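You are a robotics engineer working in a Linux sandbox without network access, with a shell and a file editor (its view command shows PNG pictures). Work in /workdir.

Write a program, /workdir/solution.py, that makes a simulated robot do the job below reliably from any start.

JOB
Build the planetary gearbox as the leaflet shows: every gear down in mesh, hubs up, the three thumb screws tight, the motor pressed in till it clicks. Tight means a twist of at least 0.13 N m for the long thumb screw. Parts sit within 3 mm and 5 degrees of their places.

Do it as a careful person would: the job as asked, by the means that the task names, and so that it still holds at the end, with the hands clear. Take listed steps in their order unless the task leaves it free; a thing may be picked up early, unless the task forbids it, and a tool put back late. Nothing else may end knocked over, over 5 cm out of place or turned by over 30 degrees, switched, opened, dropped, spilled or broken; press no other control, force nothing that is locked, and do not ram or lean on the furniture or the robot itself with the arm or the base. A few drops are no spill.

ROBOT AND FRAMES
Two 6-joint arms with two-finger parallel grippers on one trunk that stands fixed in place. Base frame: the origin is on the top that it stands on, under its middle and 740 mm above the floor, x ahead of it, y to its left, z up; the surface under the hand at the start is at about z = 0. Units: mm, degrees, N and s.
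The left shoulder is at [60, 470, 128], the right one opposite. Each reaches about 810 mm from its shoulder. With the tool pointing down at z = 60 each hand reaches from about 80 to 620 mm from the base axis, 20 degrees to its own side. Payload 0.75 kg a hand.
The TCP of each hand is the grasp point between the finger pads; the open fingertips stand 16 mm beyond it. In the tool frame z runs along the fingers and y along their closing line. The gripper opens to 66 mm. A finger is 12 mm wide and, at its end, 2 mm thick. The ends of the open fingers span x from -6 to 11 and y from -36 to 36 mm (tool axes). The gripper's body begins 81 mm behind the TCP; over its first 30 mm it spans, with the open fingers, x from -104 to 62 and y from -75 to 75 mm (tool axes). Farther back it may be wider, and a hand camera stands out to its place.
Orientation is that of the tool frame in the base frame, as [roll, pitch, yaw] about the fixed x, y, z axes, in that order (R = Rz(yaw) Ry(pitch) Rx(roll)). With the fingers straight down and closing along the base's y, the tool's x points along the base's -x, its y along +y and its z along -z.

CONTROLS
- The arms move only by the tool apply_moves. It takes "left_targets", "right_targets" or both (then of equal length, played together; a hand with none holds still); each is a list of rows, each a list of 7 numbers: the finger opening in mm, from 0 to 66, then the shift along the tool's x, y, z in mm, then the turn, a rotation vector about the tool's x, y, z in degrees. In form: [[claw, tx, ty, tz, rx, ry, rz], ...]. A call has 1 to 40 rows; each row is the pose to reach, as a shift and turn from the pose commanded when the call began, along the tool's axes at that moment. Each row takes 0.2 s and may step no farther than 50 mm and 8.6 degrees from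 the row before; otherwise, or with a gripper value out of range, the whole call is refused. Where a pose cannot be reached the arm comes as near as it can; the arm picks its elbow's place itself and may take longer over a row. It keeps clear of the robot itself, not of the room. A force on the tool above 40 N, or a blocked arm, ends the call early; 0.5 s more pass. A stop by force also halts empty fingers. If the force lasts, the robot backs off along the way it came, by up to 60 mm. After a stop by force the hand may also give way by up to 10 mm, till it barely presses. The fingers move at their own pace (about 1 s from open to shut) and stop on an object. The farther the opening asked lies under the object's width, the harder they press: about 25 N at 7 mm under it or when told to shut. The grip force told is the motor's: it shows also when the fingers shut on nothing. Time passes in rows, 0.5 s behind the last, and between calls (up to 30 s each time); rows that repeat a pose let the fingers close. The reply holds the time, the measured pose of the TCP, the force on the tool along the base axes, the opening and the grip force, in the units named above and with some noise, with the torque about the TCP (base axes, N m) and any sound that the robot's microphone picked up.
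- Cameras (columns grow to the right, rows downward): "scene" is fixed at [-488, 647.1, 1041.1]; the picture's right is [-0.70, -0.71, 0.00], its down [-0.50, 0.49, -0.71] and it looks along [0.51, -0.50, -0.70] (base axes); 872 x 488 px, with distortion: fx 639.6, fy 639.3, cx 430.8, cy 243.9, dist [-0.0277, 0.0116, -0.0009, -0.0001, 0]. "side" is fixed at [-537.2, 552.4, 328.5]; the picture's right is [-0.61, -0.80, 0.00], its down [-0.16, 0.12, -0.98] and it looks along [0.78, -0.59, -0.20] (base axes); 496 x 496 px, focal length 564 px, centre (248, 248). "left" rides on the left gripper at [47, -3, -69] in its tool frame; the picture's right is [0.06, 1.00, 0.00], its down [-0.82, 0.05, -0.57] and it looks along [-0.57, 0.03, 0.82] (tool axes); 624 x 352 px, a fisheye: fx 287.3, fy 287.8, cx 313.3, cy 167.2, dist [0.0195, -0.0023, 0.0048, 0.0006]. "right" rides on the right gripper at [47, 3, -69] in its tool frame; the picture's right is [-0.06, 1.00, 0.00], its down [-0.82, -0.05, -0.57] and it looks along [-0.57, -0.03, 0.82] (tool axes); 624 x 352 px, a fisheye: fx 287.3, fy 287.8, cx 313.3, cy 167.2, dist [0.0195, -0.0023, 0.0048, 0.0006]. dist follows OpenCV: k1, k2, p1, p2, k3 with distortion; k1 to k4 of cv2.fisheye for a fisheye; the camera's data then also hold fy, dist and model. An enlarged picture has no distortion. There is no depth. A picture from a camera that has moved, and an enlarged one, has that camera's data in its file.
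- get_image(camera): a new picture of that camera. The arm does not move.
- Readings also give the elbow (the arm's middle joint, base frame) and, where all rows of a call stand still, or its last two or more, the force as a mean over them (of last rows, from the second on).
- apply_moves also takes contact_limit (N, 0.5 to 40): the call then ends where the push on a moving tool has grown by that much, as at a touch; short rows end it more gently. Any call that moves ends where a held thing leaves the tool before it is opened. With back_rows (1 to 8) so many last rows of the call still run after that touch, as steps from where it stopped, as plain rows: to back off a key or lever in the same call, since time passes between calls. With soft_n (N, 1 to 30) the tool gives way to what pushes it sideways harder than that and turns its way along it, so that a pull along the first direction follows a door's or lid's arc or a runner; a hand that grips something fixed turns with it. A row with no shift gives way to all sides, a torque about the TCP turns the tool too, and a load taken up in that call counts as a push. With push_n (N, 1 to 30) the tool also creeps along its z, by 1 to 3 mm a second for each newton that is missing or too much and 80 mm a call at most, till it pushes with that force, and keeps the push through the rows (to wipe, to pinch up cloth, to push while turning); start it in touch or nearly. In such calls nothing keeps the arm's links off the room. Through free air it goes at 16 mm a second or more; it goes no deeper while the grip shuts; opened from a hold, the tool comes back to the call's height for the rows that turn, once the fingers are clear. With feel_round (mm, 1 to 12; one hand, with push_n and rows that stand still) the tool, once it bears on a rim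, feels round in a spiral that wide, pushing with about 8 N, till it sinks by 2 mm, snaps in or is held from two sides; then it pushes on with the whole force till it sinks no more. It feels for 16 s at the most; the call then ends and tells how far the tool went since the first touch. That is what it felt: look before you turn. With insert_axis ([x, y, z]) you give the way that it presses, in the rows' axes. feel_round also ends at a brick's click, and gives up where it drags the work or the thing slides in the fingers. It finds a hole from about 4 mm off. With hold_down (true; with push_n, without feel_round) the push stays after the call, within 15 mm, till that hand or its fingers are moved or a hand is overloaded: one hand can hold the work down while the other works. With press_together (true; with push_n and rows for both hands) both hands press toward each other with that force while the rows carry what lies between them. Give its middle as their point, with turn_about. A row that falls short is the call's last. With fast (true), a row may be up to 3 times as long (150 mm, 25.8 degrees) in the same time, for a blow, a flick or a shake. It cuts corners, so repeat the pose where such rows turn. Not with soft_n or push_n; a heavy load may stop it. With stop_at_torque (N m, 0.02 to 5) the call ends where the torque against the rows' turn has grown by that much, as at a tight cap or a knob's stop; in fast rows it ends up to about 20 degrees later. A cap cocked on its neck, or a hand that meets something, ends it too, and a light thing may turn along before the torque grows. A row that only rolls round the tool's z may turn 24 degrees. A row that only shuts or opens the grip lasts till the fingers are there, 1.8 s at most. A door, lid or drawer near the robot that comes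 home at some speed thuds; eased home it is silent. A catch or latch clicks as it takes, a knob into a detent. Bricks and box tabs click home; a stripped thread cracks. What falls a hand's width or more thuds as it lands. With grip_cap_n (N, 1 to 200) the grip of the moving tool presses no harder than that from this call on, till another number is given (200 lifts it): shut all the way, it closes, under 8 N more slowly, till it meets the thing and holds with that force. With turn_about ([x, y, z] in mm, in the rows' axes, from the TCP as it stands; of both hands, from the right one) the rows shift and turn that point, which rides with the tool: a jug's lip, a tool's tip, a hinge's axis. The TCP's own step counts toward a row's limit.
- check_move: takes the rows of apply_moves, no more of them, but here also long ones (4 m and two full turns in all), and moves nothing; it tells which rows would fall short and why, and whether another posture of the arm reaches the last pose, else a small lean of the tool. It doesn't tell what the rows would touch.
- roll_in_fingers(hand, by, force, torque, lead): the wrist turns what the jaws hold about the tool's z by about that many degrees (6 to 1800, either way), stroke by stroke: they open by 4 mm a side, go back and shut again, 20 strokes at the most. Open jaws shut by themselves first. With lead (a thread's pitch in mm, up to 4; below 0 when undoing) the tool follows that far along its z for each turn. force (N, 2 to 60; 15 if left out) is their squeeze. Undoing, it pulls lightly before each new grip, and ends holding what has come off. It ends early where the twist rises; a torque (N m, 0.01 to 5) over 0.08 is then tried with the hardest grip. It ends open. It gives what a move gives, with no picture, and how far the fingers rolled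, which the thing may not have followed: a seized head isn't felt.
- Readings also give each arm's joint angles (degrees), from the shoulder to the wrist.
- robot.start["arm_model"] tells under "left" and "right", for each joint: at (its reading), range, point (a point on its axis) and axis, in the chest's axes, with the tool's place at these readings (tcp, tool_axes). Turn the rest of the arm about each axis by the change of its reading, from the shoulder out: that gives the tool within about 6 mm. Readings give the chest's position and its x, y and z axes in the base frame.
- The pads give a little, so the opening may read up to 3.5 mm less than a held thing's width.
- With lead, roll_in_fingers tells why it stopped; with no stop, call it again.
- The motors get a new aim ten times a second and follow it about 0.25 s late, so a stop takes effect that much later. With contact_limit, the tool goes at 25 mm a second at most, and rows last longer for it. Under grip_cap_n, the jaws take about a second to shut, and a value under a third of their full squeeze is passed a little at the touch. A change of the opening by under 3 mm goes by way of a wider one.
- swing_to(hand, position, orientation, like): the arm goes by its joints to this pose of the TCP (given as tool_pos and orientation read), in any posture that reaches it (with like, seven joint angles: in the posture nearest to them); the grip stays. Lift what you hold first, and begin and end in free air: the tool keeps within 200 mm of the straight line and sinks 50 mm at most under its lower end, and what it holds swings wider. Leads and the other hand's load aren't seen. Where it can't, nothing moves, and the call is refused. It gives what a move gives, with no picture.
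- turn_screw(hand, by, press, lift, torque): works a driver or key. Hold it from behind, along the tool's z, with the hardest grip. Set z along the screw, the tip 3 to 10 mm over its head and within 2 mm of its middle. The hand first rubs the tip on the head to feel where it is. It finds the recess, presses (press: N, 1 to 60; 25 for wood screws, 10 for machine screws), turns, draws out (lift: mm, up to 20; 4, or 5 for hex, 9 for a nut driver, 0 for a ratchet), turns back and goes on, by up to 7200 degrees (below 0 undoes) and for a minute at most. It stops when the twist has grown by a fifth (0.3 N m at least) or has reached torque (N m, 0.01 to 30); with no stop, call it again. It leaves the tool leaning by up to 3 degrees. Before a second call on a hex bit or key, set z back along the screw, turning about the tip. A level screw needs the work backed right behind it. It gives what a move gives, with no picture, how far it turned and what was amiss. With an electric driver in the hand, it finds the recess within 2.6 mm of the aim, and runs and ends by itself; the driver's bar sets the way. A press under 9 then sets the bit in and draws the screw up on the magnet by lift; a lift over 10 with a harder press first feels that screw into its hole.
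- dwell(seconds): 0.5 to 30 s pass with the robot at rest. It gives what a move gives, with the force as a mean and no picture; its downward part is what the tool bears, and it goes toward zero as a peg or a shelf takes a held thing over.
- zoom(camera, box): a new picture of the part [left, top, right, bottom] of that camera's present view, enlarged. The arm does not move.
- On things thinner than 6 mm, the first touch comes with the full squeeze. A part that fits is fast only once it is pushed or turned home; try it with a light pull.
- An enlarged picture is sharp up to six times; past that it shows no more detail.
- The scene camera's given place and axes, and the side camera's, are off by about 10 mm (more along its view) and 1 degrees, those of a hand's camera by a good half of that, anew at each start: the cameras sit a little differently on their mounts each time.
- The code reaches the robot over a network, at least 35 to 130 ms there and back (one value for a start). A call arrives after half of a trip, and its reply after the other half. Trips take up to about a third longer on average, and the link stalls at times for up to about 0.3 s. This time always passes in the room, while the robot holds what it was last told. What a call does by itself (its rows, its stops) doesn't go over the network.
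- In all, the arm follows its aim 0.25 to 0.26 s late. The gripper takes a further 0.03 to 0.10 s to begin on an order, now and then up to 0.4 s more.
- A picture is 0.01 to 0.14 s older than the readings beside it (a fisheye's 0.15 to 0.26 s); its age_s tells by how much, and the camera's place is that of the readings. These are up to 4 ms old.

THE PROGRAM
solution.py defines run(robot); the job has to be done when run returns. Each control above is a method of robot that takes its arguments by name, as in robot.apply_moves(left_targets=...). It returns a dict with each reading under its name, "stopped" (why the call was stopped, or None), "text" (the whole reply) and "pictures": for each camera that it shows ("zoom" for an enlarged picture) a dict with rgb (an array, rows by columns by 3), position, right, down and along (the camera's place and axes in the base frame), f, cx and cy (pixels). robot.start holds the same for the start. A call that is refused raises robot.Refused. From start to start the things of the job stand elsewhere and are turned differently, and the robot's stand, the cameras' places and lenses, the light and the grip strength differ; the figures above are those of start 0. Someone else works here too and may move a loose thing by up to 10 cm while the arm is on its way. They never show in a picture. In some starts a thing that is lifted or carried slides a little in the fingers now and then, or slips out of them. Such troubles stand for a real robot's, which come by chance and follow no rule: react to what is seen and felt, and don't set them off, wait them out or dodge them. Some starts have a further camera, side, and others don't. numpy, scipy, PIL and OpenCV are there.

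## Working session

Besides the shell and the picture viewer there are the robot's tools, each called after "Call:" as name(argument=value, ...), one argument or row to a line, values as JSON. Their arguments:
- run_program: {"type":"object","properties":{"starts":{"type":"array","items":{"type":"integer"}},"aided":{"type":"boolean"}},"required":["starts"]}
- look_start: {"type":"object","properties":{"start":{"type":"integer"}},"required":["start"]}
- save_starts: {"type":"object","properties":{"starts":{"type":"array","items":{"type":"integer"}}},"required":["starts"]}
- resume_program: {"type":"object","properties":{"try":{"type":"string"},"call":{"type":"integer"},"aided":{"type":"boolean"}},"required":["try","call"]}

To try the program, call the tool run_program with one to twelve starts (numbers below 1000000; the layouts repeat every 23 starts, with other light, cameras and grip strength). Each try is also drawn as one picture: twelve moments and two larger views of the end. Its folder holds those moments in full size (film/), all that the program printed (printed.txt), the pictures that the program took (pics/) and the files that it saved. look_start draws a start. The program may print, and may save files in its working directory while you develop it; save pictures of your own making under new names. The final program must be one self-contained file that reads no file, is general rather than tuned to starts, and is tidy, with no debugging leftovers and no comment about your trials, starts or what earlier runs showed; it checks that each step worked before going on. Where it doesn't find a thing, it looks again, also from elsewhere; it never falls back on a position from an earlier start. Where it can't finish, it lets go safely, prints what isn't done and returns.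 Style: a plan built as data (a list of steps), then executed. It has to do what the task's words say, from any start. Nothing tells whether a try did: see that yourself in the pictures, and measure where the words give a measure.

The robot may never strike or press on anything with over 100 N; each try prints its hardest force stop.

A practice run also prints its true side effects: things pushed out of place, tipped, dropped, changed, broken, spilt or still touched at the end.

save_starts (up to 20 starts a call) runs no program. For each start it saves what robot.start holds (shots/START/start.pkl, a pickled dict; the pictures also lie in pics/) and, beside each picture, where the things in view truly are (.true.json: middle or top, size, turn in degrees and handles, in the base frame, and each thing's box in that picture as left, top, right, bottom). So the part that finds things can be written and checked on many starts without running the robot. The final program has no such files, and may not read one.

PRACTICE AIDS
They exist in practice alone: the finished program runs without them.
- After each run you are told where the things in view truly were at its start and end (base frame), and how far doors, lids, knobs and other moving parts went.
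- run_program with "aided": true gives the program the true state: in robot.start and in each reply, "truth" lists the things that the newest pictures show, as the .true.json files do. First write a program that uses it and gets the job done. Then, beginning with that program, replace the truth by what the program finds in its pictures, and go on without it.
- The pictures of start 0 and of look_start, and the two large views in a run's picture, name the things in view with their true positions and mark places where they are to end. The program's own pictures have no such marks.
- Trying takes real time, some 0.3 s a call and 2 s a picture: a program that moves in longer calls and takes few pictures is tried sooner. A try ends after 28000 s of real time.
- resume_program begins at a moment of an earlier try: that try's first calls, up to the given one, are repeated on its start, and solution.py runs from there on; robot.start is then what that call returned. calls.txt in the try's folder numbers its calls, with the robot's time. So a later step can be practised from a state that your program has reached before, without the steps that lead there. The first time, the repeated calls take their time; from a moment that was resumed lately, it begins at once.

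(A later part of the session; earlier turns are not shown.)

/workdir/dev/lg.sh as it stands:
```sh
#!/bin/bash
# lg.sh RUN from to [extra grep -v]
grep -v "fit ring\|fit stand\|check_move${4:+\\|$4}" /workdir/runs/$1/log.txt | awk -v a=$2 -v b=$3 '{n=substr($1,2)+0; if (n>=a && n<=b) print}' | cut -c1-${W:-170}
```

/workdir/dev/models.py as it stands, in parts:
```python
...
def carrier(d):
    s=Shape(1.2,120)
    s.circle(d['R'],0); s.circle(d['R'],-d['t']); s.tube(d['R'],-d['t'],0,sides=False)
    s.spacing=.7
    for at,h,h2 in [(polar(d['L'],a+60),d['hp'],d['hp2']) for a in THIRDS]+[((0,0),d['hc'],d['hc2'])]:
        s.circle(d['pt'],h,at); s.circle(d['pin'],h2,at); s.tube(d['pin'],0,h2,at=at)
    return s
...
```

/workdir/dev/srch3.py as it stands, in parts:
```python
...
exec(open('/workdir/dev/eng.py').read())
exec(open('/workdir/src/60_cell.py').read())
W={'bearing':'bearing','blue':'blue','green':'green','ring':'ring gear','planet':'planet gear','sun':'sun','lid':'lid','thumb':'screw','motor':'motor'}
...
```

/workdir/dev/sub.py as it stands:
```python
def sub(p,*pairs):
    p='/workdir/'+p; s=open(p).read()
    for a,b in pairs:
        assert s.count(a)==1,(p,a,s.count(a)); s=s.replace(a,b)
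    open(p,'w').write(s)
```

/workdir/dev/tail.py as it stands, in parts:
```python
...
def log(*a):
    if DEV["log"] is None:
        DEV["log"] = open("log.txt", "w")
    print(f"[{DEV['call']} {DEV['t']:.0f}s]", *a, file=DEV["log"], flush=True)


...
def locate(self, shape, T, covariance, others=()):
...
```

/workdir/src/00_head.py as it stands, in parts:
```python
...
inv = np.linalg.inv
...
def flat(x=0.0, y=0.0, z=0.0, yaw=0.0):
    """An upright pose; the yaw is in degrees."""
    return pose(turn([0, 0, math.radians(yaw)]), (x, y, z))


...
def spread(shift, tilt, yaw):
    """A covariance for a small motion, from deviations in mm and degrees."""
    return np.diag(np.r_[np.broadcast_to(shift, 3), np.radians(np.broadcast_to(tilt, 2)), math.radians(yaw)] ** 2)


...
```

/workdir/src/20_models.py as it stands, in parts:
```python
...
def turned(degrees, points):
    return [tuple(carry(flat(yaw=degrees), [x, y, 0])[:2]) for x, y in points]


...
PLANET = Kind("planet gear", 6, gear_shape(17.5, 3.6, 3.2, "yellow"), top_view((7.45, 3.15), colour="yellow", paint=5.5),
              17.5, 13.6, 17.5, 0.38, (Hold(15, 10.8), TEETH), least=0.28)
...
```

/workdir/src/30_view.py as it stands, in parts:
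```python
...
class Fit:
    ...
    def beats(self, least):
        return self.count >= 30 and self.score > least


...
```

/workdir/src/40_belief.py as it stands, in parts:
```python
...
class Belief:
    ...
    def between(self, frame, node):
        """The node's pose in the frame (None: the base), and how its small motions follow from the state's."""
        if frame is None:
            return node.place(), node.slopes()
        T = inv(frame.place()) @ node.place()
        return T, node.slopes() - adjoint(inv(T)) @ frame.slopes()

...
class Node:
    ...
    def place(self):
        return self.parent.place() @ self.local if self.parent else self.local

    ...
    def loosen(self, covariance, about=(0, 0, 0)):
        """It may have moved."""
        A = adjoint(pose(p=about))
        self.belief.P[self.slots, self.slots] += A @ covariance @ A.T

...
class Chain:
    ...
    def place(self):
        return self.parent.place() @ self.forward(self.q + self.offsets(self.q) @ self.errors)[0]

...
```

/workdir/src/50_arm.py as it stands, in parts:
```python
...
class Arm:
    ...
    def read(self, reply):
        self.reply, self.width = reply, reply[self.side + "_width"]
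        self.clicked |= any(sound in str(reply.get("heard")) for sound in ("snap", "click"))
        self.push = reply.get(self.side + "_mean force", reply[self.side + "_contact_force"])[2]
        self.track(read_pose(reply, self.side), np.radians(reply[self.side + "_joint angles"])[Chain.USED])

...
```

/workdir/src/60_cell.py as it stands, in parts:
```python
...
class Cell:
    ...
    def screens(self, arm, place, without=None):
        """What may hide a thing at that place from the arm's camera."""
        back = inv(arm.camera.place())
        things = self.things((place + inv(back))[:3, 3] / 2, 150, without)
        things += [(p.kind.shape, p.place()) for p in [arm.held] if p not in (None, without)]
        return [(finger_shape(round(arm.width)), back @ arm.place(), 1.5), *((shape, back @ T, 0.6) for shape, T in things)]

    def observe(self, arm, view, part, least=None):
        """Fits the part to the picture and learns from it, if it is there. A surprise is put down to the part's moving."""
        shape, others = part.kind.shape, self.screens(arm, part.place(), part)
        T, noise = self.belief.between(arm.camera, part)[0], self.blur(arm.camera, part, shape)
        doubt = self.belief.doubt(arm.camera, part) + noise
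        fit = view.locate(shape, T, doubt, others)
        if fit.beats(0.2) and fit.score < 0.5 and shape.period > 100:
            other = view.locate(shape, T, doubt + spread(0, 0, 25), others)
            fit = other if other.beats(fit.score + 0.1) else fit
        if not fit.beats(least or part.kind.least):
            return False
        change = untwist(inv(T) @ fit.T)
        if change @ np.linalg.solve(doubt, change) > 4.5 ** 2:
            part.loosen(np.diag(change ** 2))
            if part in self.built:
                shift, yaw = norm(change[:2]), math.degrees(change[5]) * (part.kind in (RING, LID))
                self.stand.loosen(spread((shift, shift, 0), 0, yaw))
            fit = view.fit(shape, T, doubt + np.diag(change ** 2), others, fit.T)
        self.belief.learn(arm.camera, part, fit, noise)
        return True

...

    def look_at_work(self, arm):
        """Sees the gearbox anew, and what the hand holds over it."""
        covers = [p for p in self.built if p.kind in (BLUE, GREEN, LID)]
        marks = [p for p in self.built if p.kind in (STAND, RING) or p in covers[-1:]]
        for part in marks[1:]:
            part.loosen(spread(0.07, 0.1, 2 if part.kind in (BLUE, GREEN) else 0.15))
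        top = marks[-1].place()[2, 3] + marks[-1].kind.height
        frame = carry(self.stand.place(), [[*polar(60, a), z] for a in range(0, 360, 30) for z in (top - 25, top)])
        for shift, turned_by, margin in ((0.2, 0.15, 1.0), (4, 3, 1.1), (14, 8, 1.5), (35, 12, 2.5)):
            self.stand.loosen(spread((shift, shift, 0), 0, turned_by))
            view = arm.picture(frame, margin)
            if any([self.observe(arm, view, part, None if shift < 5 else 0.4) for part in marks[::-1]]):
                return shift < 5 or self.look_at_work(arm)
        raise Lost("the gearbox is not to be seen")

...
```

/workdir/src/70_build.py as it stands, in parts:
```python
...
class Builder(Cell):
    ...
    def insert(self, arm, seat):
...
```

```bash
cd /workdir && grep "=====" runs/030_start41/log.txt | cut -c1-90 | sed -n 8,16p; bash dev/lg.sh 030_start41 318 417 | cut -c1-175
```

```text
[237 404s] ===== 7 the green carrier between the planets real 878
[266 456s] ===== 8 the upper ring gear onto the lower real 965
[291 497s] ===== 9 planet gear 4 onto the green carrier real 1049
[315 539s] ===== 10 planet gear 5 onto the green carrier real 1151
[339 579s] ===== 11 planet gear 6 onto the green carrier real 1234
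[788 1369s] ===== 12 the sun gear between the planets real 3021
[811 1409s] ===== 13 the lid onto the ring gears real 3099
[839 1458s] ===== 14 thumb screw 1 through the lid real 3183
[868 1511s] ===== 15 thumb screw 2 through the lid real 3279
[318 547s]   travel right to [  74.69 -260.45   47.82] yaw 44 miss [-0.31  0.65  0.91]
[319 547s]       fit planet gear: 0.56 n606 paint 1.0 d [0.4  1.14 0.89] [-0.57  0.45 -0.12] chi 1.5 f1634 0.4s
[319 547s]   resight [  75.11 -259.4     9.08] yaw -1.5 tilt [ 0.09 -0.16]
[320 550s]   arrive   miss [-0.4   1.43  0.18] turn [0.1  0.04 0.2 ] F [-0.02  0.54  2.54]
[321 553s]   arrive   miss [-0.13  0.72  0.96] turn [ 0.02 -0.02  0.01] F [0.42 0.71 2.59]
[322 553s]       fit planet gear: 0.54 n594 paint 1.0 d [ 0.06  0.04 -0.05] [-0.22  0.31  0.01] chi 0.6 f1637 0.4s
[322 553s]   resight [  75.21 -259.34    9.06] yaw -1.5 tilt [-0.02 -0.01]
[323 555s]   arrive   miss [0.22 0.24 0.01] turn [ 0.13 -0.24 -0.18] F [0.46 0.67 2.14]
[324 557s]   grip (3,) width 13.8 force 33.3 tips [  75.51 -259.33   19.58] F [-0.18  0.34  2.45]
[326 559s]       fit planet gear: 0.55 n327 paint 1.0 d [-0.11 -0.31 -0.04] [-0.09 -0.06 -0.15] chi 0.4 f1637 0.3s
[326 559s]   inspect width 13.8 tips in part [ 0.42  0.31 10.56] [ -3.03   0.09 -26.56] yaw -45.0 tilt [-0.    0.13]
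[327 565s]   travel right to [124.87 -30.29 111.1 ] yaw 7 miss [-2.18 -1.93 -2.95]
[328 565s]       fit planet gear: 0.58 n328 paint 0.9 d [-0.21 -0.13  0.53] [ 0.08 -0.06  0.12] chi 1.1 f1639 0.4s
[328 565s]   inspect width 13.8 tips in part [ 0.55  0.38 10.22] [ -3.16   0.14 -26.22] yaw -44.9 tilt [0.06 0.08]
[329 565s]       fit green carrier: 0.61 n109 paint 0.6 d [-0.03 -0.13 -0.  ] [0.07 0.21 0.77] chi 1.0 f688 0.1s
[330 568s]   arrive   miss [-0.67  0.18 -0.69] turn [ 0.16  0.14 -0.05] F [0.01 0.7  2.42]
[331 570s]   arrive   miss [ 0.19 -0.21  0.38] turn [-0.25  0.21 -0.14] F [0.21 0.81 1.96]
[331 570s]   offset planet gear [-0.19 -0.15 18.58] tilt 0.3 turn -0.1
[332 572s]   sink 10.4 tips [125.3  -30.19  94.82] F [0.33 0.61 2.17]
[332 572s]   offset planet gear [0.32 0.13 8.1 ] tilt 0.3 turn -0.2
[333 574s]   sink 10.6 tips [125.05 -30.56  86.19] F [0.09 0.05 8.08]
[333 574s]   offset planet gear [-0.01  0.07 -0.53] tilt 0.2 turn -0.1
[334 574s]       fit planet gear: 0.57 n265 paint 0.9 d [-0.02 -0.01  0.12] [ 0.16 -0.07  0.09] chi 0.3 f1639 0.4s
[334 574s]   inspect width 13.8 tips in part [ 0.56  0.4  10.14] [ -3.16   0.14 -26.14] yaw -44.8 tilt [0.18 0.03]
[335 574s]       fit green carrier: 0.62 n110 paint 0.4 d [ 0.14 -0.21 -0.14] [-0.19 -0.3   0.16] chi 1.3 f583 0.1s
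[335 574s]   offset planet gear [ 0.34 -0.   -0.22] tilt 0.2 turn 0.4
[336 577s]   grip (21,) width 20.5 force 0.0 tips [125.17 -30.42  84.95] F [ 0.07 -0.39  4.69]
[338 579s]       fit planet gear: 0.58 n501 paint 1.0 d [0.34 0.16 0.19] [-0.17 -0.03 -0.08] chi 0.5 f1637 0.6s
[338 579s]   offset planet gear [ 0.43 -0.25 -0.05] tilt 0.2 turn 0.3
[338 579s]   sits True
[339 579s]       fit green carrier: 0.63 n121 paint 0.5 d [ 0.36 -0.13  0.04] [0.09 0.28 0.07] chi 2.5 f667 0.1s
[339 579s] ===== 11 planet gear 6 onto the green carrier real 1234
[341 579s]   choose_grip w 15 lean in part 0 take [  14.01 -259.11   19.64] facing 14 lean 0 put facing 4.137882868964499 cpu 111.2
[342 586s]   travel right to [  14.01 -259.11   48.37] yaw 14 miss [ 0.29 -0.36 -0.02]
[343 586s]       fit planet gear: 0.57 n606 paint 1.0 d [ 0.36 -0.44  0.51] [ 0.18  0.47 -0.12] chi 0.9 f1636 0.4s
[343 586s]   resight [  14.42 -259.49    9.35] yaw -1.1 tilt [-0.24 -0.06]
[344 589s]   arrive   miss [ 0.95 -0.02 -0.2 ] turn [ 0.04 -0.09  0.03] F [0.25 0.9  2.38]
[345 589s]       fit planet gear: 0.53 n589 paint 1.0 d [ 0.15  0.11 -0.11] [ 0.11  0.28 -0.03] chi 0.5 f1639 0.3s
[345 589s]   resight [  14.59 -259.42    9.27] yaw -1.1 tilt [-0.18  0.07]
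[346 592s]   arrive   miss [ 0.43 -0.2   0.63] turn [0.04 0.01 0.29] F [0.08 0.66 2.54]
[347 594s]   arrive   miss [-0.06  0.2  -0.07] turn [ 0.02  0.01 -0.02] F [0.24 0.81 2.21]
[348 595s]   grip (3,) width 13.4 force 33.1 tips [  15.32 -260.05   19.65] F [0.38 1.32 3.72]
[350 597s]       fit planet gear: 0.50 n320 paint 0.9 d [ 0.15 -0.66 -0.1 ] [-0.09 -0.05 -0.11] chi 0.8 f1639 0.3s
[350 597s]   inspect width 13.4 tips in part [ 0.6   0.   10.46] [ -3.13   0.15 -26.46] yaw -15.0 tilt [-0.08  0.25]
[351 604s]   travel right to [161.83 -11.03 111.04] yaw 4 miss [-1.28 -0.21 -1.  ]
[352 604s]       fit planet gear: 0.59 n320 paint 0.9 d [-0.18 -0.03  0.32] [-0.03 -0.08  0.19] chi 0.7 f1639 0.4s
[352 604s]   inspect width 13.4 tips in part [ 0.72  0.01 10.26] [ -3.23   0.17 -26.26] yaw -14.8 tilt [-0.1   0.19]
[353 604s]       fit green carrier: 0.70 n213 paint 0.8 d [ 0.61 -0.6  -0.55] [-0.53 -0.51 -0.32] chi 3.5 f532 0.1s
[354 607s]   arrive   miss [ 0.02  0.28 -1.79] turn [-0.09 -0.12 -0.02] F [0.31 1.22 2.21]
[355 609s]   arrive   miss [-1.16 -0.47 -0.24] turn [-0.02  0.18 -0.11] F [0.5  0.99 2.21]
[356 611s]   arrive   miss [-0.65  0.69  0.29] turn [-0.08 -0.22 -0.1 ] F [0.33 0.81 2.21]
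[357 613s]   arrive   miss [ 0.54 -0.46 -1.47] turn [ 0.03 -0.04  0.19] F [-0.01 -0.34  1.39]
[358 615s]   arrive   miss [-0.62  0.04  0.44] turn [-0.1   0.17 -0.09] F [0.   0.87 2.22]
[358 615s]   offset planet gear [-0.36  0.58 18.65] tilt 0.2 turn -0.1
[359 617s]   sink 10.4 tips [161.37 -11.    95.48] F [0.33 1.04 2.06]
[359 617s]   offset planet gear [0.14 0.65 8.87] tilt 0.2 turn -0.2
[360 619s]   sink 11.4 tips [162.75 -10.55  85.87] F [1.58 3.39 9.46]
[360 619s]   offset planet gear [ 1.33 -0.31 -0.74] tilt 0.3 turn -0.2
[361 619s]       fit planet gear: 0.60 n315 paint 1.0 d [-0.46 -0.26  0.26] [-0.53  1.88  0.29] chi 2.2 f1639 0.4s
[361 619s]   inspect width 13.4 tips in part [ 0.79  0.16 10.13] [ -3.6    0.03 -26.1 ] yaw -14.7 tilt [-0.51  1.62]
[362 619s]       fit green carrier: 0.49 n227 paint 0.8 d [-0.17 -0.05  0.  ] [ 0.74  0.54 -0.18] chi 3.7 f420 0.1s
[362 619s]       fit green carrier: 0.61 n171 paint 0.8 d [ 0.21 -0.74 -0.83] [  0.11   0.3  -11.29] chi 3.9 f420 0.9s
[362 619s]   offset planet gear [ 4.04  3.5  -0.25] tilt 1.0 turn 6.9
[363 623s]   grip (21,) width 21.1 force 0.0 tips [163.7  -11.69  83.86] F [1.91 3.51 6.63]
[365 625s]       fit planet gear: 0.58 n565 paint 1.0 d [-1.   -1.33  0.99] [ 0.23 -1.22 -0.09] chi 2.5 f1636 0.7s
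[365 625s]   offset planet gear [2.93 3.54 0.47] tilt 0.4 turn 6.8
[365 625s]   sits False
[366 625s]       fit green carrier: 0.57 n197 paint 0.8 d [-0.96  0.91  0.17] [-0.34 -0.65 -0.6 ] chi 7.2 f495 0.1s
[366 625s]   recover False
[368 625s]   choose_grip w 15 lean in part 0 take [160.69 -11.87  86.95] facing 5 lean 0 put facing -1.0312180946486802 cpu 117.2
[369 628s]   travel right to [160.69 -11.87 115.67] yaw 5 miss [-0.8  -1.13 -2.1 ]
[370 628s]       fit planet gear: 0.59 n567 paint 1.0 d [ 0.05 -0.13  0.47] [-0.08 -0.19  0.  ] chi 0.9 f1636 0.6s
[370 628s]   resight [160.71 -12.01  76.41] yaw -10.1 tilt [-0.2   0.22]
[371 632s]   arrive   miss [1.06 0.4  0.67] turn [ 0.23 -0.    0.19] F [0.58 0.84 2.13]
[372 632s]       fit planet gear: 0.55 n559 paint 1.0 d [-0.06  0.25 -0.36] [-0.01 -0.02 -0.  ] chi 0.7 f1637 0.6s
[372 632s]   resight [160.64 -11.78  76.2 ] yaw -10.1 tilt [-0.2   0.21]
[373 635s]   arrive   miss [ 0.31 -0.04  0.15] turn [ 0.14 -0.01 -0.17] F [0.17 1.   2.14]
[374 636s]   grip (3,) width 13.4 force 32.6 tips [161.02 -12.41  86.72] F [0.57 1.55 2.95]
[376 638s]       fit planet gear: 0.57 n318 paint 0.9 d [ 0.16 -0.4   0.17] [ 0.44 -0.02  1.8 ] chi 1.1 f1639 0.4s
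[376 638s]   inspect width 13.4 tips in part [ 0.27 -0.13 10.38] [ -2.74   0.25 -26.38] yaw -13.1 tilt [0.32 0.08]
[377 640s]   travel right to [160.11 -16.71 110.72] yaw -3 miss [-0.52 -0.29 -0.45]
[378 640s]       fit planet gear: 0.59 n318 paint 0.9 d [-0.01 -0.02 -0.06] [-0.07  0.08  0.01] chi 0.2 f1639 0.4s
[378 640s]   inspect width 13.4 tips in part [ 0.28 -0.13 10.43] [ -2.75   0.24 -26.42] yaw -13.1 tilt [0.27 0.14]
[379 640s]       fit green carrier: 0.67 n214 paint 0.8 d [-0.05  0.21 -0.13] [-0.14 -0.01  3.29] chi 2.0 f531 0.1s
[380 644s]   arrive   miss [-0.32  0.43  1.  ] turn [-0.13  0.15  0.3 ] F [0.2  0.84 2.4 ]
[381 646s]   arrive   miss [-0.43 -0.4  -0.58] turn [-0.21 -0.22 -0.22] F [ 0.13 -0.01  1.6 ]
[382 648s]   arrive   miss [-0.1   0.07  0.39] turn [-0.13  0.16 -0.  ] F [0.54 0.83 2.22]
[382 648s]   offset planet gear [ 0.02 -0.06 18.59] tilt 0.2 turn -0.0
[383 650s]   sink 10.4 tips [160.13 -15.52  94.17] F [0.37 0.99 1.95]
[383 650s]   offset planet gear [-0.13  0.11  7.6 ] tilt 0.3 turn 0.1
[384 652s]   sink 10.1 tips [161.62 -14.55  86.16] F [1.48 1.78 8.61]
[384 652s]   offset planet gear [ 1.63 -0.3  -0.42] tilt 0.3 turn 0.1
[385 652s]       fit planet gear: 0.59 n318 paint 1.0 d [-0.46 -0.33  0.19] [-0.9   2.15  0.34] chi 2.6 f1639 0.4s
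[385 652s]   inspect width 13.4 tips in part [ 0.3   0.03 10.33] [ -3.13   0.04 -26.31] yaw -12.9 tilt [-0.42  1.76]
[386 652s]       fit green carrier: 0.40 n226 paint 0.8 d [ 0.23 -0.23  0.61] [0.59 0.57 0.23] chi 4.9 f440 0.1s
[386 652s]       fit green carrier: 0.54 n180 paint 0.8 d [ 0.52 -0.89 -0.15] [  0.32   0.71 -11.12] chi 6.7 f440 0.8s
[386 652s]   offset planet gear [3.6  3.3  0.16] tilt 0.7 turn 7.3
[387 655s]   grip (21,) width 20.5 force 0.1 tips [161.86 -16.09  83.87] F [1.18 2.65 6.27]
[389 657s]       fit planet gear: 0.59 n574 paint 1.0 d [-1.33 -0.96  0.57] [ 0.24 -0.65  0.33] chi 2.1 f1637 0.5s
[389 657s]   offset planet gear [2.59 3.73 0.54] tilt 0.5 turn 7.6
[389 657s]   sits False
[390 657s]       fit green carrier: 0.56 n202 paint 0.8 d [-0.96  0.61  0.12] [-0.44 -0.85 -1.77] chi 7.0 f514 0.1s
[390 657s]   recover False
[392 657s]   choose_grip w 15 lean in part 0 take [159.85 -15.73  87.01] facing 8 lean 0 put facing 1.3522209545751167 cpu 123.0
[393 661s]   travel right to [159.85 -15.73 115.74] yaw 8 miss [-1.9 -0.6 -0.4]
[394 661s]       fit planet gear: 0.58 n569 paint 0.9 d [0.1  0.65 0.1 ] [ 0.13 -0.1   0.02] chi 0.6 f1637 0.5s
[394 661s]   resight [160.05 -15.35  76.27] yaw -21.8 tilt [-0.26  0.11]
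[395 664s]   arrive   miss [-0.5  -0.31 -0.46] turn [ 0.16  0.13 -0.09] F [0.37 0.98 2.48]
[396 664s]       fit planet gear: 0.54 n557 paint 1.0 d [-0.27 -0.08  0.08] [ 0.06 -0.01  0.01] chi 0.3 f1639 0.5s
[396 664s]   resight [159.8  -15.33  76.31] yaw -21.8 tilt [-0.23  0.11]
[397 667s]   arrive   miss [-0.42 -0.15 -1.26] turn [-0.22 -0.21 -0.16] F [ 0.07 -1.02  1.49]
[398 670s]   arrive   miss [0.37 0.16 0.69] turn [ 0.08 -0.09  0.25] F [0.31 1.03 2.02]
[399 672s]   arrive   miss [0.48 0.2  0.4 ] turn [ 0.17 -0.06 -0.06] F [0.62 0.47 2.12]
[400 673s]   grip (3,) width 13.4 force 33.1 tips [160.31 -15.12  87.4 ] F [-0.01 -0.69  3.04]
[402 675s]       fit planet gear: 0.56 n315 paint 0.9 d [-0.08  0.23  0.12] [ 0.01 -0.1   0.01] chi 0.4 f1639 0.4s
[402 675s]   inspect width 13.4 tips in part [ 0.46  0.11 11.  ] [ -2.95   0.12 -27.  ] yaw -29.9 tilt [-0.09 -0.05]
[403 677s]   travel right to [159.1  -20.23 111.45] yaw 1 miss [ 0.05  0.31 -0.15]
[404 677s]       fit planet gear: 0.59 n315 paint 0.9 d [-0.02 -0.02 -0.02] [-0.08  0.04  0.01] chi 0.1 f1639 0.4s
[404 677s]   inspect width 13.4 tips in part [ 0.47  0.11 11.01] [ -2.97   0.11 -27.01] yaw -29.9 tilt [-0.15 -0.02]
[405 677s]       fit green carrier: 0.53 n206 paint 0.8 d [-0.02  0.02 -0.09] [-0.05 -0.04 -1.86] chi 1.0 f536 0.1s
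[406 680s]   arrive   miss [-0.1   0.27  0.09] turn [-0.12  0.2  -0.19] F [0.09 0.72 2.62]
[406 680s]   offset planet gear [ 0.18  0.02 18.29] tilt 0.2 turn -0.2
[407 682s]   sink 10.1 tips [164.15 -19.73  99.39] F [2.38 1.93 8.97]
[407 682s]   offset planet gear [ 5.34 -2.25 12.06] tilt 0.6 turn -0.6
[408 684s]   sink 14.6 tips [163.57 -19.35  88.12] F [ 2.04  1.03 13.08]
[408 684s]   offset planet gear [ 5.04 -1.4   0.81] tilt 1.0 turn -0.4
[409 684s]       fit planet gear: 0.11 n328 paint 0.7 d [ 0.09 -0.27 -0.  ] [ 0.7  -2.96  0.58] chi 3.8 f1639 0.4s
[410 684s]       fit planet gear: 0.25 n148 paint 0.9 d [ 6.29  3.76 -7.1 ] [ 4.98 -4.12  4.04] chi 3.9 f1639 0.6s
[411 684s]       fit planet gear: 0.13 n207 paint 0.7 d [ 0.12  2.66 -5.98] [ 5.62  4.43 16.04] chi 2.0 f1639 0.7s
[411 684s]   TROUBLE in inspect : the planet gear is not to be seen in the fingers
[413 693s]   travel right to [  75.86 -232.26   32.02] yaw -0 miss [-0.97  0.14  0.05]
[414 695s]   arrive   miss [0.17 0.42 0.93] turn [ 0.4  -0.05 -0.02] F [0.38 0.69 2.42]
[415 697s]   sink 5.9 tips [  79.38 -230.48   21.55] F [ 2.34 -1.98 14.13]
[416 698s]   grip (29,) width 28.8 force 0.1 tips [  77.52 -231.86   18.55] F [0.58 0.2  4.06]
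[417 700s]   set down at [  79.   -230.23   10.53] yaw -30.1 tilt [ 0.7  -0.07] tilt 1 lean 0 cpu 128
[417 700s]   recover False
```

```bash
cd /workdir && cat dev/show.py | head -50; python3 dev/show.py 030_start41 353 362 366 379 386 405
```

```text
"""show.py RUN call [call ...]: the pictures of these calls with the models as they were believed after the fits."""
exec(open('/workdir/dev/eng.py').read())
run='runs/'+sys.argv[1]; C=calls(run); V={v['call']:v for v in pickle.load(open(run+'/views.pkl','rb'))}; ims=[]
for n in map(int,sys.argv[2:]):
    v=V[abs(n)]; items=[]
    for f in v['fits'] if n>0 else []:
        others=[(finger_shape(round(v['width'])),*f['others'][0][1:])]+[(KINDS[o[0]].shape,*o[1:]) for o in f['others'][1:] if o[0] in KINDS]
        items.append((KINDS[f['kind']].shape,f['T'],others))
    im=overlay(View(pic(C[abs(n)])),items,sc=float(os.environ.get('SC',1))); cv2.putText(im,str(n),(5,20),0,.6,(0,255,255),2); ims.append(im)
sheet(ims,'view/m1.png',min(3,len(ims)))
```

View /workdir/view/m1.png

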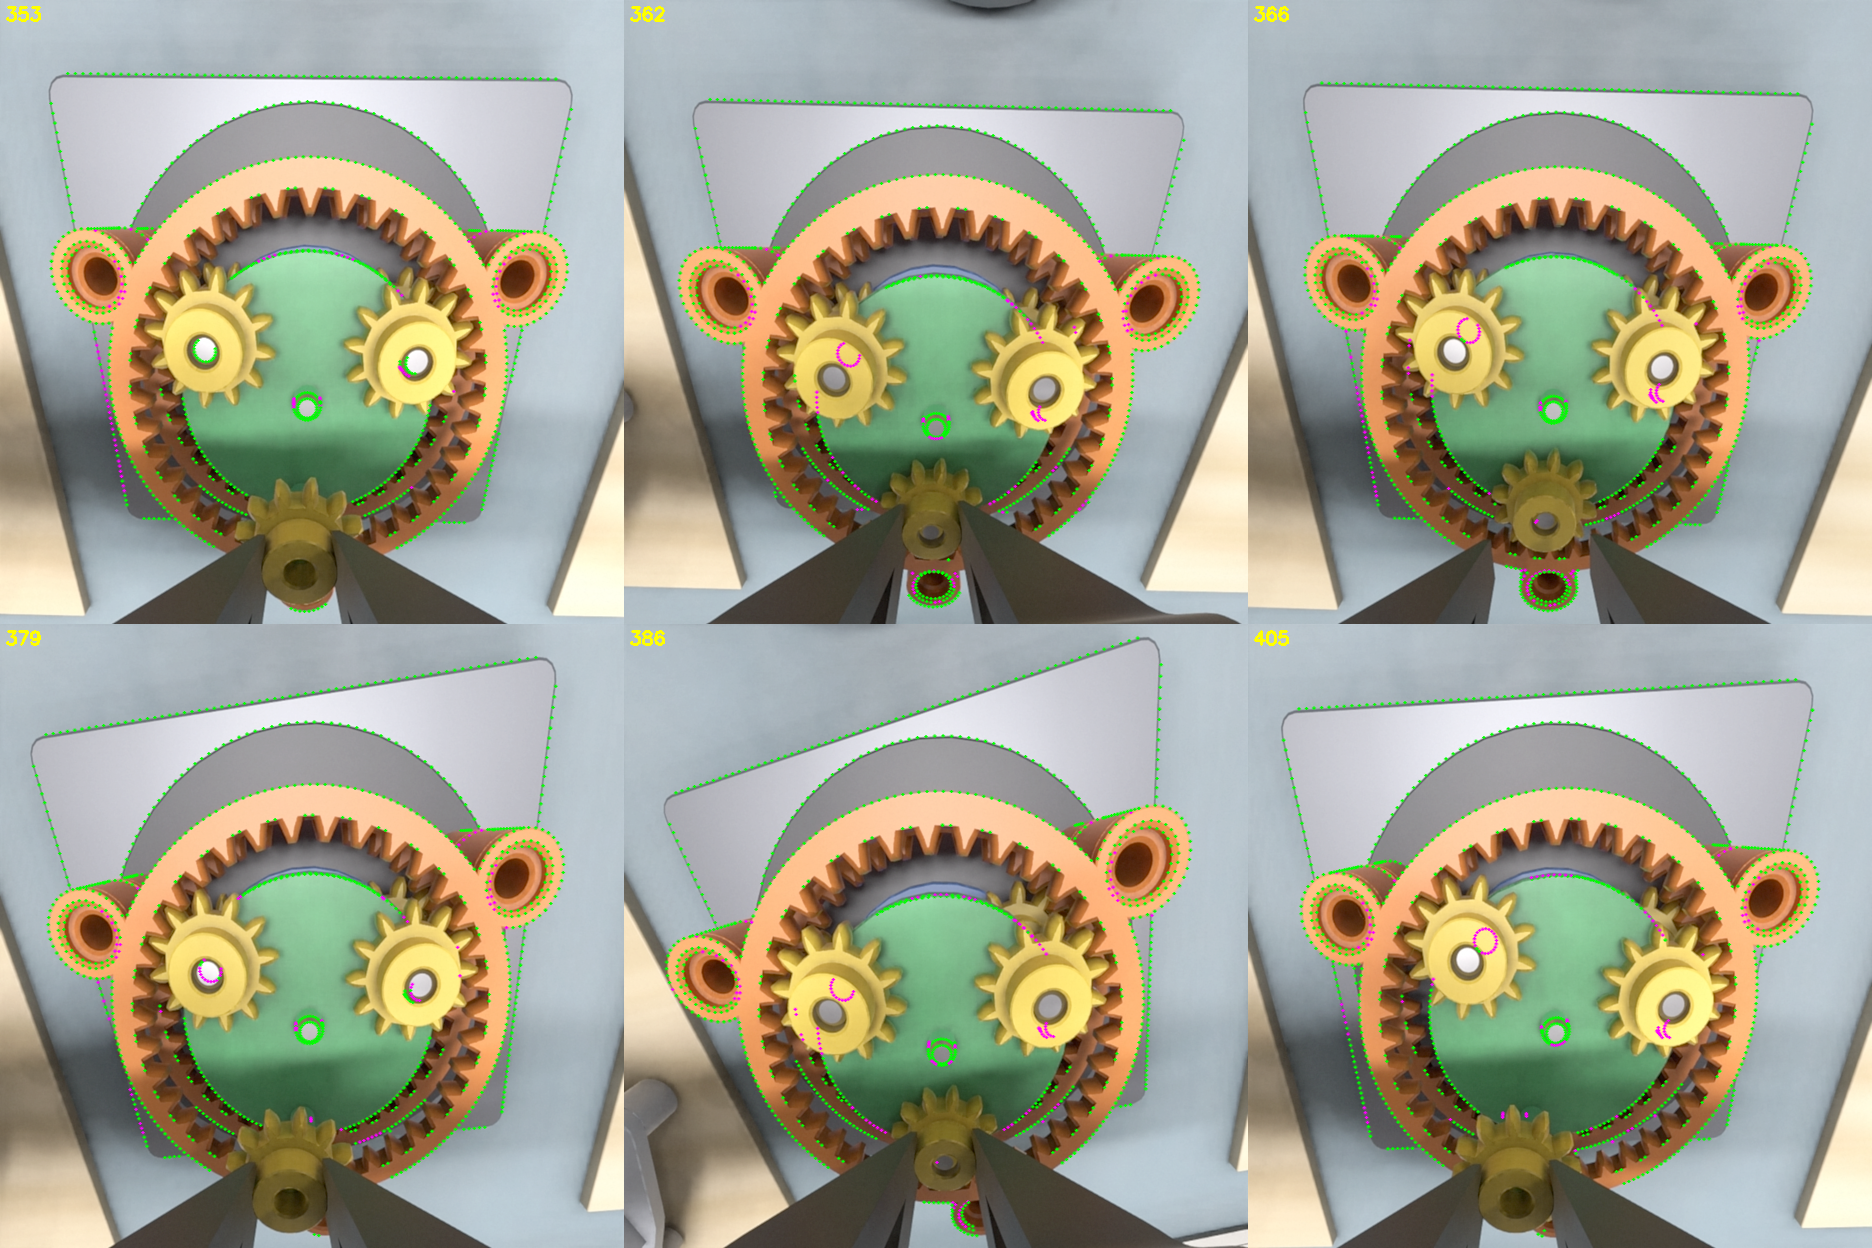

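```bash
cd /workdir && ls runs/030_start41 | head -40 | tr '\n' ' '; python3 - <<'E'
import glob,re
for f in sorted(glob.glob('runs/029_*/log.txt')+glob.glob('runs/030_*/log.txt')):
    L=open(f).read().split('\n'); step=''
    for a,b in zip(L,L[1:]):
        if '=====' in a: step=a.split('=====')[1][:22]
        p=r'\[(\d+) .*fit ([a-z ]+): ([\d.]+) n(\d+).*\] \[(.*)\] chi ([\d.]+) f(\d+)'
        m,n=re.match(p,a),re.match(p,b)
        if m and n and m[1]==n[1] and m[2]==n[2] and m[7]==n[7] and m[2] not in('motor','thumb screw','planet gear','sun gear','bearing') and .2<float(m[3])<.5 and float(n[3])>float(m[3])+.095 and 'finding' not in step:
            print(f.split('/')[1],m[1],step,'|',m[2],m[3],m[4],'->',n[3],n[4],'yaw',n[5].split()[-1])
E
```

```text
calls.pkl calls.txt film film.png log.txt ov pics printed.txt solution.py state_00_0.pkl state_01_78.pkl state_02_104.pkl state_03_143.pkl state_04_166.pkl state_05_191.pkl state_06_213.pkl state_07_237.pkl state_08_266.pkl state_09_291.pkl state_10_315.pkl state_11_339.pkl state_12_788.pkl state_13_811.pkl state_14_839.pkl state_15_868.pkl state_16_902.pkl state_17_929.pkl state_18_969.pkl state_19_1000.pkl state_20_1035.pkl state_21_1062.pkl views.pkl 029_start112 582  17 thumb screw 1 tigh | lid 0.31 697 -> 0.62 705 yaw -2.12
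029_start112 664  19 thumb screw 3 tigh | ring gear 0.49 178 -> 0.61 163 yaw -0.13
029_start113 398  9 planet gear 4 onto  | green carrier 0.47 335 -> 0.59 325 yaw 0.02
029_start114 146  TUMBLE blue carrier r | blue carrier 0.32 524 -> 0.43 491 yaw 55.8
029_start114 625  TUMBLE thumb screw re | ring gear 0.39 66 -> 0.58 50 yaw 0.05
029_start114 638  TUMBLE thumb screw re | ring gear 0.30 41 -> 0.42 41 yaw 0.
029_start114 642  TUMBLE thumb screw re | ring gear 0.27 85 -> 0.52 62 yaw 0.04
029_start114 721  19 thumb screw 3 tigh | ring gear 0.45 192 -> 0.59 146 yaw -0.12
029_start117 549  16 thumb screw 3 thro | ring gear 0.48 197 -> 0.59 170 yaw 0.13
029_start119 381  9 planet gear 4 onto  | green carrier 0.41 252 -> 0.51 250 yaw 0.38
029_start119 509  TUMBLE lid real 1459 | ring gear 0.47 130 -> 0.69 67 yaw 0.06
029_start121 390  9 planet gear 4 onto  | green carrier 0.49 341 -> 0.62 354 yaw 0.26
029_start121 394  9 planet gear 4 onto  | green carrier 0.42 331 -> 0.67 320 yaw -0.35
030_start33 190  4 planet gear 1 onto  | blue carrier 0.41 204 -> 0.51 202 yaw -1.38
030_start34 575  18 thumb screw 2 tigh | lid 0.21 402 -> 0.56 330 yaw -2.66
030_start35 303  9 planet gear 4 onto  | ring gear 0.29 385 -> 0.47 389 yaw 0.28
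030_start35 303  9 planet gear 4 onto  | ring gear 0.27 156 -> 0.39 143 yaw -0.68
030_start38 349  9 planet gear 4 onto  | green carrier 0.49 382 -> 0.61 369 yaw -2.4
030_start40 416  13 the lid onto the r | ring gear 0.48 58 -> 0.63 37 yaw 0.63
030_start41 362  11 planet gear 6 onto | green carrier 0.49 227 -> 0.61 171 yaw -11.29
030_start41 386  11 planet gear 6 onto | green carrier 0.40 226 -> 0.54 180 yaw -11.12
030_start41 441  11 planet gear 6 onto | ring gear 0.24 415 -> 0.41 418 yaw -1.7
030_start41 559  11 planet gear 6 onto | ring gear 0.36 466 -> 0.68 481 yaw 0.06
030_start41 567  11 planet gear 6 onto | ring gear 0.36 447 -> 0.68 446 yaw -0.73
030_start41 590  11 planet gear 6 onto | ring gear 0.24 453 -> 0.69 461 yaw -0.78
030_start41 811  12 the sun gear betwe | green carrier 0.25 122 -> 0.37 324 yaw 39.04
030_start43 489  15 thumb screw 2 thro | ring gear 0.47 211 -> 0.59 164 yaw 0.26
030_start43 506  16 thumb screw 3 thro | ring gear 0.49 194 -> 0.67 70 yaw -0.3
030_start43 514  16 thumb screw 3 thro | ring gear 0.46 202 -> 0.57 163 yaw -0.27
```

```bash
cd /workdir && bash dev/lg.sh 030_start33 655 700 | cut -c1-165; for s in 39 40 44; do echo s$s; grep "fit green carrier" runs/030_start$s/log.txt | awk '{n=substr($1,2)+0; if (n>270) printf "%s:%s ", n, $(NF-4)}' | tr -d ']' | cut -c1-600; echo; done
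```

```text
[655 1189s]   roll_to (160, 0, 1.5, 23) False q6 -159.5 axis [152.37  43.6  129.3 ] F [ 0.3 -1.4 -0.7] T 0.04 w 16.6 g 13.9
[656 1193s]   roll_to (-160, 23.3) False q6 159.4 axis [152.08  44.58 129.7 ] F [-0.1  4.  -2.2] T -0.02 w 23.7 g 0.1
[657 1193s]       fit thumb screw: 0.48 n185 paint 1.0 d [ 0.46  0.26 -1.06] [ 0.12 -0.11  3.04] chi 1.3 f1126 0.5s
[657 1193s]   see_screw head in tool [ 0.7  -0.43 10.66] in lid [-23.68  41.65 -54.12]
[657 1193s]   offset thumb screw [ 0.32  0.08 -3.12] tilt 0.1 turn 5.4
[658 1198s]   roll_to (160, 0, 1.5, 23) False q6 -159.0 axis [152.43  43.41 129.  ] F [ 0.1 -1.9  4.8] T 0.01 w 16.6 g 13.6
[659 1202s]   roll_to (-160, 23.3) False q6 158.8 axis [152.02  43.41 129.3 ] F [-0.1 -1.4 -0.5] T 0.0 w 23.7 g 0.0
[660 1202s]       fit thumb screw: 0.47 n185 paint 1.0 d [ 0.29  0.45 -1.04] [ 0.09 -0.05  1.64] chi 1.2 f1136 0.5s
[660 1202s]   see_screw head in tool [-0.15 -0.28 11.31] in lid [-23.76  41.82 -54.9 ]
[660 1202s]   offset thumb screw [ 0.24  0.25 -3.9 ] tilt 0.1 turn -5.8
[661 1210s]    * apply_moves {'stopped': 'stopped in row 20 (left hand): the torque grew by the amount asked; the commanded pose is now the measured one', 'stopped i
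[661 1210s]   roll_to (160, 0, 1.5, 12) True q6 -32.5 axis [152.46  43.3  128.99] F [-0.2  2.2 -0.3] T -0.06 w 16.6 g 12.9
[662 1212s]   roll_to (0.0, 23.3) False q6 -0.1 axis [152.35  43.18 128.99] F [-0.5 -0.9 -0.5] T 0.0 w 23.7 g 0.0
[663 1212s]       fit thumb screw: 0.48 n185 paint 1.0 d [-1.02  0.43 -1.12] [ 0.19  0.14 -8.25] chi 1.7 f1132 0.5s
[663 1212s]   see_screw head in tool [-0.02  0.1  11.53] in lid [-24.06  41.54 -55.74]
[664 1216s]    * apply_moves {'stopped': 'stopped in row 8 (left hand): the torque grew by the amount asked; the commanded pose is now the measured one', 'stopped in
[664 1216s]   roll_to (110.00955632315512, 0) True q6 -16.6 axis [152.59  43.12 129.11] F [0.3 2.  0.1] T -0.06 w 16.3 g 23.7
[665 1219s]   roll_to (56.56170844871585, 0) False q6 -54.6 axis [152.25  42.96 129.09] F [-0.4 -0.7  0.8] T 0.17 w 16.3 g 23.4
[666 1219s]       fit thumb screw: 0.50 n99 paint 1.0 d [-0.42 -0.54 -0.14] [-0.38 -0.09 -3.22] chi 1.4 f1143 0.4s
[666 1219s]   see_screw head in tool [ 0.12  0.03 11.86] in lid [-24.05  41.33 -55.81]
[666 1219s]   offset thumb screw [-0.05 -0.24 -4.81] tilt 0.1 turn -4.4
[667 1221s]   grip (23.3,) width 23.3 force 0.0 tips [153.86  45.04 128.98] F [-0.15 -0.22  0.56]
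[670 1224s]   roll_to (0, 23.3) False q6 -0.2 axis [152.58  43.67 154.2 ] F [ 0.8 -2.5 -0.9] T -0.03 w 23.3 g 0.0
[670 1224s] ===== 19 thumb screw 3 tight real 2600
[673 1230s]   travel left to [200. 320. 205.] yaw 0 miss [-2.28  1.18 -0.74]
[674 1236s]   travel right to [161.55 -39.78 151.83] yaw 30 miss [ 2.52  0.62 -3.46]
[675 1236s]       fit lid: 0.59 n403 paint 1.0 d [ 0.79  0.64 -0.13] [-0.06 -0.06  0.8 ] chi 2.5 f634 0.2s
[676 1240s]   roll_to (-160, 23.3) False q6 -159.8 axis [165.75 -37.95 148.2 ] F [0.9 1.1 1. ] T 0.0 w 23.3 g 0.1
[677 1240s]       fit thumb screw: 0.59 n183 paint 1.0 d [ 2.11 -1.38  0.07] [ 0.49 -0.54  1.8 ] chi 3.3 f1334 0.6s
[677 1240s]   see_screw head in tool [-1.39 -0.4  27.08] in lid [-24.14 -42.14 -51.72]
[678 1242s]   arrive   miss [ 3.13  0.93 -0.61] turn [ 0.21 -0.19 -0.12] F [0.09 0.43 2.21]
[681 1246s]   TROUBLE in arrive : the right hand has met something
[682 1247s]   grip (23.3,) width 23.3 force 0.1 tips [166.75 -40.58 150.07] F [-0.65 -3.76 -1.95]
[685 1252s]   roll_to (0, 23.3) False q6 -0.6 axis [165.01 -42.32 180.15] F [-0.5 -2.8 -1.6] T 0.02 w 23.3 g 0.1
[685 1252s]   recover False
[686 1255s]   travel right to [162.51 -41.45 152.04] yaw 30 miss [ 0.14  0.11 -1.45]
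[687 1255s]       fit lid: 0.61 n390 paint 1.0 d [ 0.18  0.86 -0.13] [ 0.03 -0.01  0.34] chi 1.4 f654 0.2s
[688 1258s]   roll_to (-160, 23.3) False q6 -159.4 axis [165.04 -40.56 149.38] F [-0.4 -3.  -0.7] T -0.01 w 23.3 g 0.1
[689 1258s]       fit thumb screw: 0.59 n182 paint 1.0 d [ 1.32 -0.77 -0.09] [-0.05 -0.48 -6.21] chi 1.8 f1333 0.6s
[689 1258s]   see_screw head in tool [ 1.01 -1.19 28.12] in lid [-23.82 -42.4  -51.79]
[690 1261s]   arrive   miss [ 1.62 -0.75  0.93] turn [-0.12 -0.03 -0.1 ] F [0.4  0.54 2.22]
[691 1263s]   arrive   miss [ 0.69 -0.39 -1.39] turn [-0.11 -0.17 -0.23] F [0.53 0.46 1.68]
[692 1265s]   arrive   miss [-0.07  1.74  0.88] turn [-0.02  0.13  0.01] F [0.26 0.44 1.96]
[693 1267s]   arrive   miss [-0.35  1.18 -1.18] turn [-0.04 -0.23 -0.13] F [0.66 0.18 1.96]
[694 1269s]   arrive   miss [-0.69  0.01  0.93] turn [ 0.05 -0.17  0.48] F [0.01 0.58 2.59]
[695 1270s]   offset thumb screw [ 0.18 -0.84 -0.79] tilt 0.4 turn -4.4
[696 1275s]   roll_to (160, 0, 1.5, 23) False q6 159.4 axis [164.61 -40.88 130.56] F [1.7 4.9 1.8] T 0.01 w 16.6 g 13.8
[697 1280s]   roll_to (-160, 23.3) False q6 -159.0 axis [164.03 -42.37 130.37] F [-0.3  0.5 -1.2] T -0.02 w 23.7 g 0.0
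[698 1280s]       fit thumb screw: 0.58 n183 paint 1.0 d [ 0.39 -0.59 -0.99] [ 0.05  0.05 -3.53] chi 1.4 f1111 0.6s
[698 1280s]   see_screw head in tool [ 2.58 -1.27 10.02] in lid [-23.7  -42.67 -52.56]
[699 1282s]   arrive   miss [-0.13 -0.2  -0.48] turn [ 0.27 -0.01 -0.03] F [0.17 0.   1.67]
[700 1283s]   offset thumb screw [ 0.3  -1.1  -1.56] tilt 0.5 turn 4.9
s39
279:-0.08 293:-0.05 297:0.19 313: 322:0.06 326:0.45 340: 345:-0.91 349:-0.31 364:0.03 374:-0.63 378:-2.28 396:0.11 406: 410:-1.28 429:-0. 438:-0. 

s40
278:-0.07 285:0.04 289:0.04 304: 304:-0.19 311:-1.43 311: 315:0.52 330: 330:-0.81 337:-1.26 337:-1.27 341:-0.12 357:0.08 368:0.55 372:0.08 386:-0.11 391:0.14 395:-0.15 409:0. 416:-0. 

s44
272:0.04 273:0.04 287:-0.02 294:-0.14 294:-0.14 297:0.06 301:-0.12 304:0.11 311:-0.07 315:0.28 315:0.28 330:-0.01 338: 338:-1.84 342:0.51 360:0.82 368:-0.69 372: 386:-0.16 397:-0.96 401:0.05 417:-0.71 422:0.61 426:-0.01 441:0. 447:-0. 
```

```bash
cd /workdir && python3 - <<'E'
import sys
sys.path.insert(0,'/workdir/dev')
from sub import sub
sub('src/60_cell.py',
 ('''            other = view.locate(shape, T, doubt + spread(0, 0, 25), others)
            fit = other if other.beats(fit.score + 0.1) else fit
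''','''            laden = any(p.parent is part for p in self.built)
            other = view.locate(shape, T, doubt + (spread((1.5, 1.5, 0), 0, 0) if laden else spread(0, 0, 25)), others)
            fit = other if other.beats(fit.score + 0.1) and other.count > 0.8 * fit.count else fit
'''),
 ('''    def look_at_work(self, arm):
''','''    def follow_carrier(self, arm, view, carrier):
        """A carrier turns freely. Where gears hide its pins, they tell how far it has turned."""
        eye, angles = self.belief.between(carrier, arm.camera)[0], []
        for gear in [p for p in self.built if p.kind is PLANET and p.parent is carrier]:
            others = self.screens(arm, gear.place(), gear)
            fit = view.locate(PLANET.shape, inv(eye) @ gear.local, spread((4, 4, 0.4), 0.5, 15), others)
            ratio = complex(*(eye @ fit.T)[:2, 3]) / complex(*gear.local[:2, 3])
            if fit.beats(0.36) and fit.count > 150 and abs(abs(ratio) - 1) < 0.06:
                angles.append(np.angle(ratio, deg=True))
        if angles and abs(np.median(angles)) > 3:
            carrier.local = carrier.local @ flat(yaw=np.median(angles))
            carrier.loosen(spread(0, 0, 2))
            self.observe(arm, view, carrier)

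    def look_at_work(self, arm):
'''),
 ('''                return shift < 5 or self.look_at_work(arm)
''','''                return self.follow_carrier(arm, view, (covers or marks)[-1]) if shift < 5 else self.look_at_work(arm)
'''))
E
cat dev/eng.py | head -40; sed -n 120,152p dev/tail.py
```

```text
import pickle,glob,sys,time,json,os,types
for f in sorted(glob.glob('/workdir/src/[0-5]*.py')): exec(open(f).read())
np.set_printoptions(precision=2,suppress=True,linewidth=200)
campose=camera_pose
KINDS={k.name:k for k in (STAND,*LOOSE)}
def overlay(v,items,sc=1.5,gam=.7):
    im=cv2.resize((255*(v.rgb/v.rgb.max())**gam).astype('uint8')[...,::-1],None,fx=sc,fy=sc,interpolation=cv2.INTER_CUBIC)
    for shape,T,others in items:
        _,P,t=v.samples(shape,T,others)
        if len(P)<2: continue
        px,n,_=v.normals(T,P,t); off,w=v.candidates(px,n,3); g=(w*np.exp(-.5*off**2)).max(1)
        for p,gg in zip((px+.5)*sc-.5,g): cv2.circle(im,(int(p[0]*8),int(p[1]*8)),8,(0,255,0) if gg>.35 else (255,0,255),-1,cv2.LINE_AA,3)
    return im
def sheet(ims,name,cols=3):
    h=max(i.shape[0] for i in ims); w=max(i.shape[1] for i in ims)
    ims=[cv2.copyMakeBorder(i,0,h-i.shape[0],0,w-i.shape[1],cv2.BORDER_CONSTANT) for i in ims]
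    while len(ims)%cols: ims.append(np.zeros_like(ims[0]))
    cv2.imwrite(name,np.vstack([np.hstack(ims[i:i+cols]) for i in range(0,len(ims),cols)]))
def calls(run):
    """call number -> (name, arguments, reply)"""
    f=open(run+'/calls.pkl','rb'); _,n,start=pickle.load(f); out={n:('start',{},start)}
    while True:
        try: c=pickle.load(f)
        except (EOFError,pickle.UnpicklingError): return out
        if not isinstance(c[2],str): n+=1; out[n]=c
def pic(c):
    p=dict(next(iter(c[2]['pictures'].values()))); p['rgb']=cv2.imdecode(p['rgb'],1); return p
traced(Arm, "press", lambda arm, out, *a, **k: f"{a} tips {carry(arm.place(), TIP)} F {force(arm)}")
traced(Builder, "see_screw", lambda b, out, arm, screw: f"head in tool {carry(inv(arm.place()) @ screw.place(), (0, 0, 107))} in lid {b.belief.between(b.last(LID), screw)[0][:3, 3]}")
for _name in ("pick", "insert", "tighten", "press_home", "fit_part", "look_at_work", "find", "find_work", "set_down", "survey", "scan"):
    traced(Builder, _name)
traced(Builder, "choose_grip", lambda b, out, arm, part, seat: f"w {out[0].width} lean in part {lean_of(out[1]):.0f} take {carry(part.place() @ out[1], TIP)} facing {facing_of(part.place() @ out[1]):.0f} lean {lean_of(part.place() @ out[1]):.0f} put facing {out[2]} cpu {time.process_time():.1f}")
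traced(Builder, "recover", lambda b, out, seat: out)
traced(Builder, "sits", lambda b, out, *a: out)
traced(Cell, "travel", lambda cell, out, arm, goal, *a, **k: f"{arm.side} to {carry(goal, TIP)} yaw {yaw_of(goal @ DOWN):.0f} miss {arm.miss(goal)}")
traced(Cell, "survey", lambda cell, out, _: "".join(f"\n      {p.kind.name} {ypr(p.place())}" for p in cell.built + cell.loose))
traced(Cell, "gauge_camera", lambda cell, out, arm: f"{untwist(inv(arm.mount) @ arm.camera.local) * [1, 1, 1, 57.3, 57.3, 57.3]}")
traced(Cell, "gauge_arm", lambda cell, out, arm: f"{np.degrees(arm.chain.errors)} cam {untwist(inv(arm.mount) @ arm.camera.local) * [1, 1, 1, 57.3, 57.3, 57.3]} stand {ypr(cell.stand.place())}")


VIEWS = []
_picture = Arm.picture
def picture(self, *a, **k):
    view = _picture(self, *a, **k)
    view.record = dict(call=DEV["call"], side=self.side, camera=self.camera.place(), tool=self.place(), width=self.width, fits=[],
                       held=self.held.kind.name if self.held else None)
    VIEWS.append(view.record)
    return view
Arm.picture = picture

_observe = Cell.observe
def observe(self, arm, view, part, *a, **k):
    seen = _observe(self, arm, view, part, *a, **k)
    names = {id(kind.shape): kind.name for kind in (STAND, *LOOSE)}
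    view.record["fits"].append(dict(kind=part.kind.name, slot=part.slots.start, seen=seen, held=part is arm.held, built=part in self.built,
                                    T=inv(arm.camera.place()) @ part.place(), camera=arm.camera.place(), stand=self.stand.place() if self.stand else None,
                                    others=[(names.get(id(o[0]), "other"), *o[1:]) for o in self.screens(arm, part.place(), part)]))
    return seen
Cell.observe = observe
```

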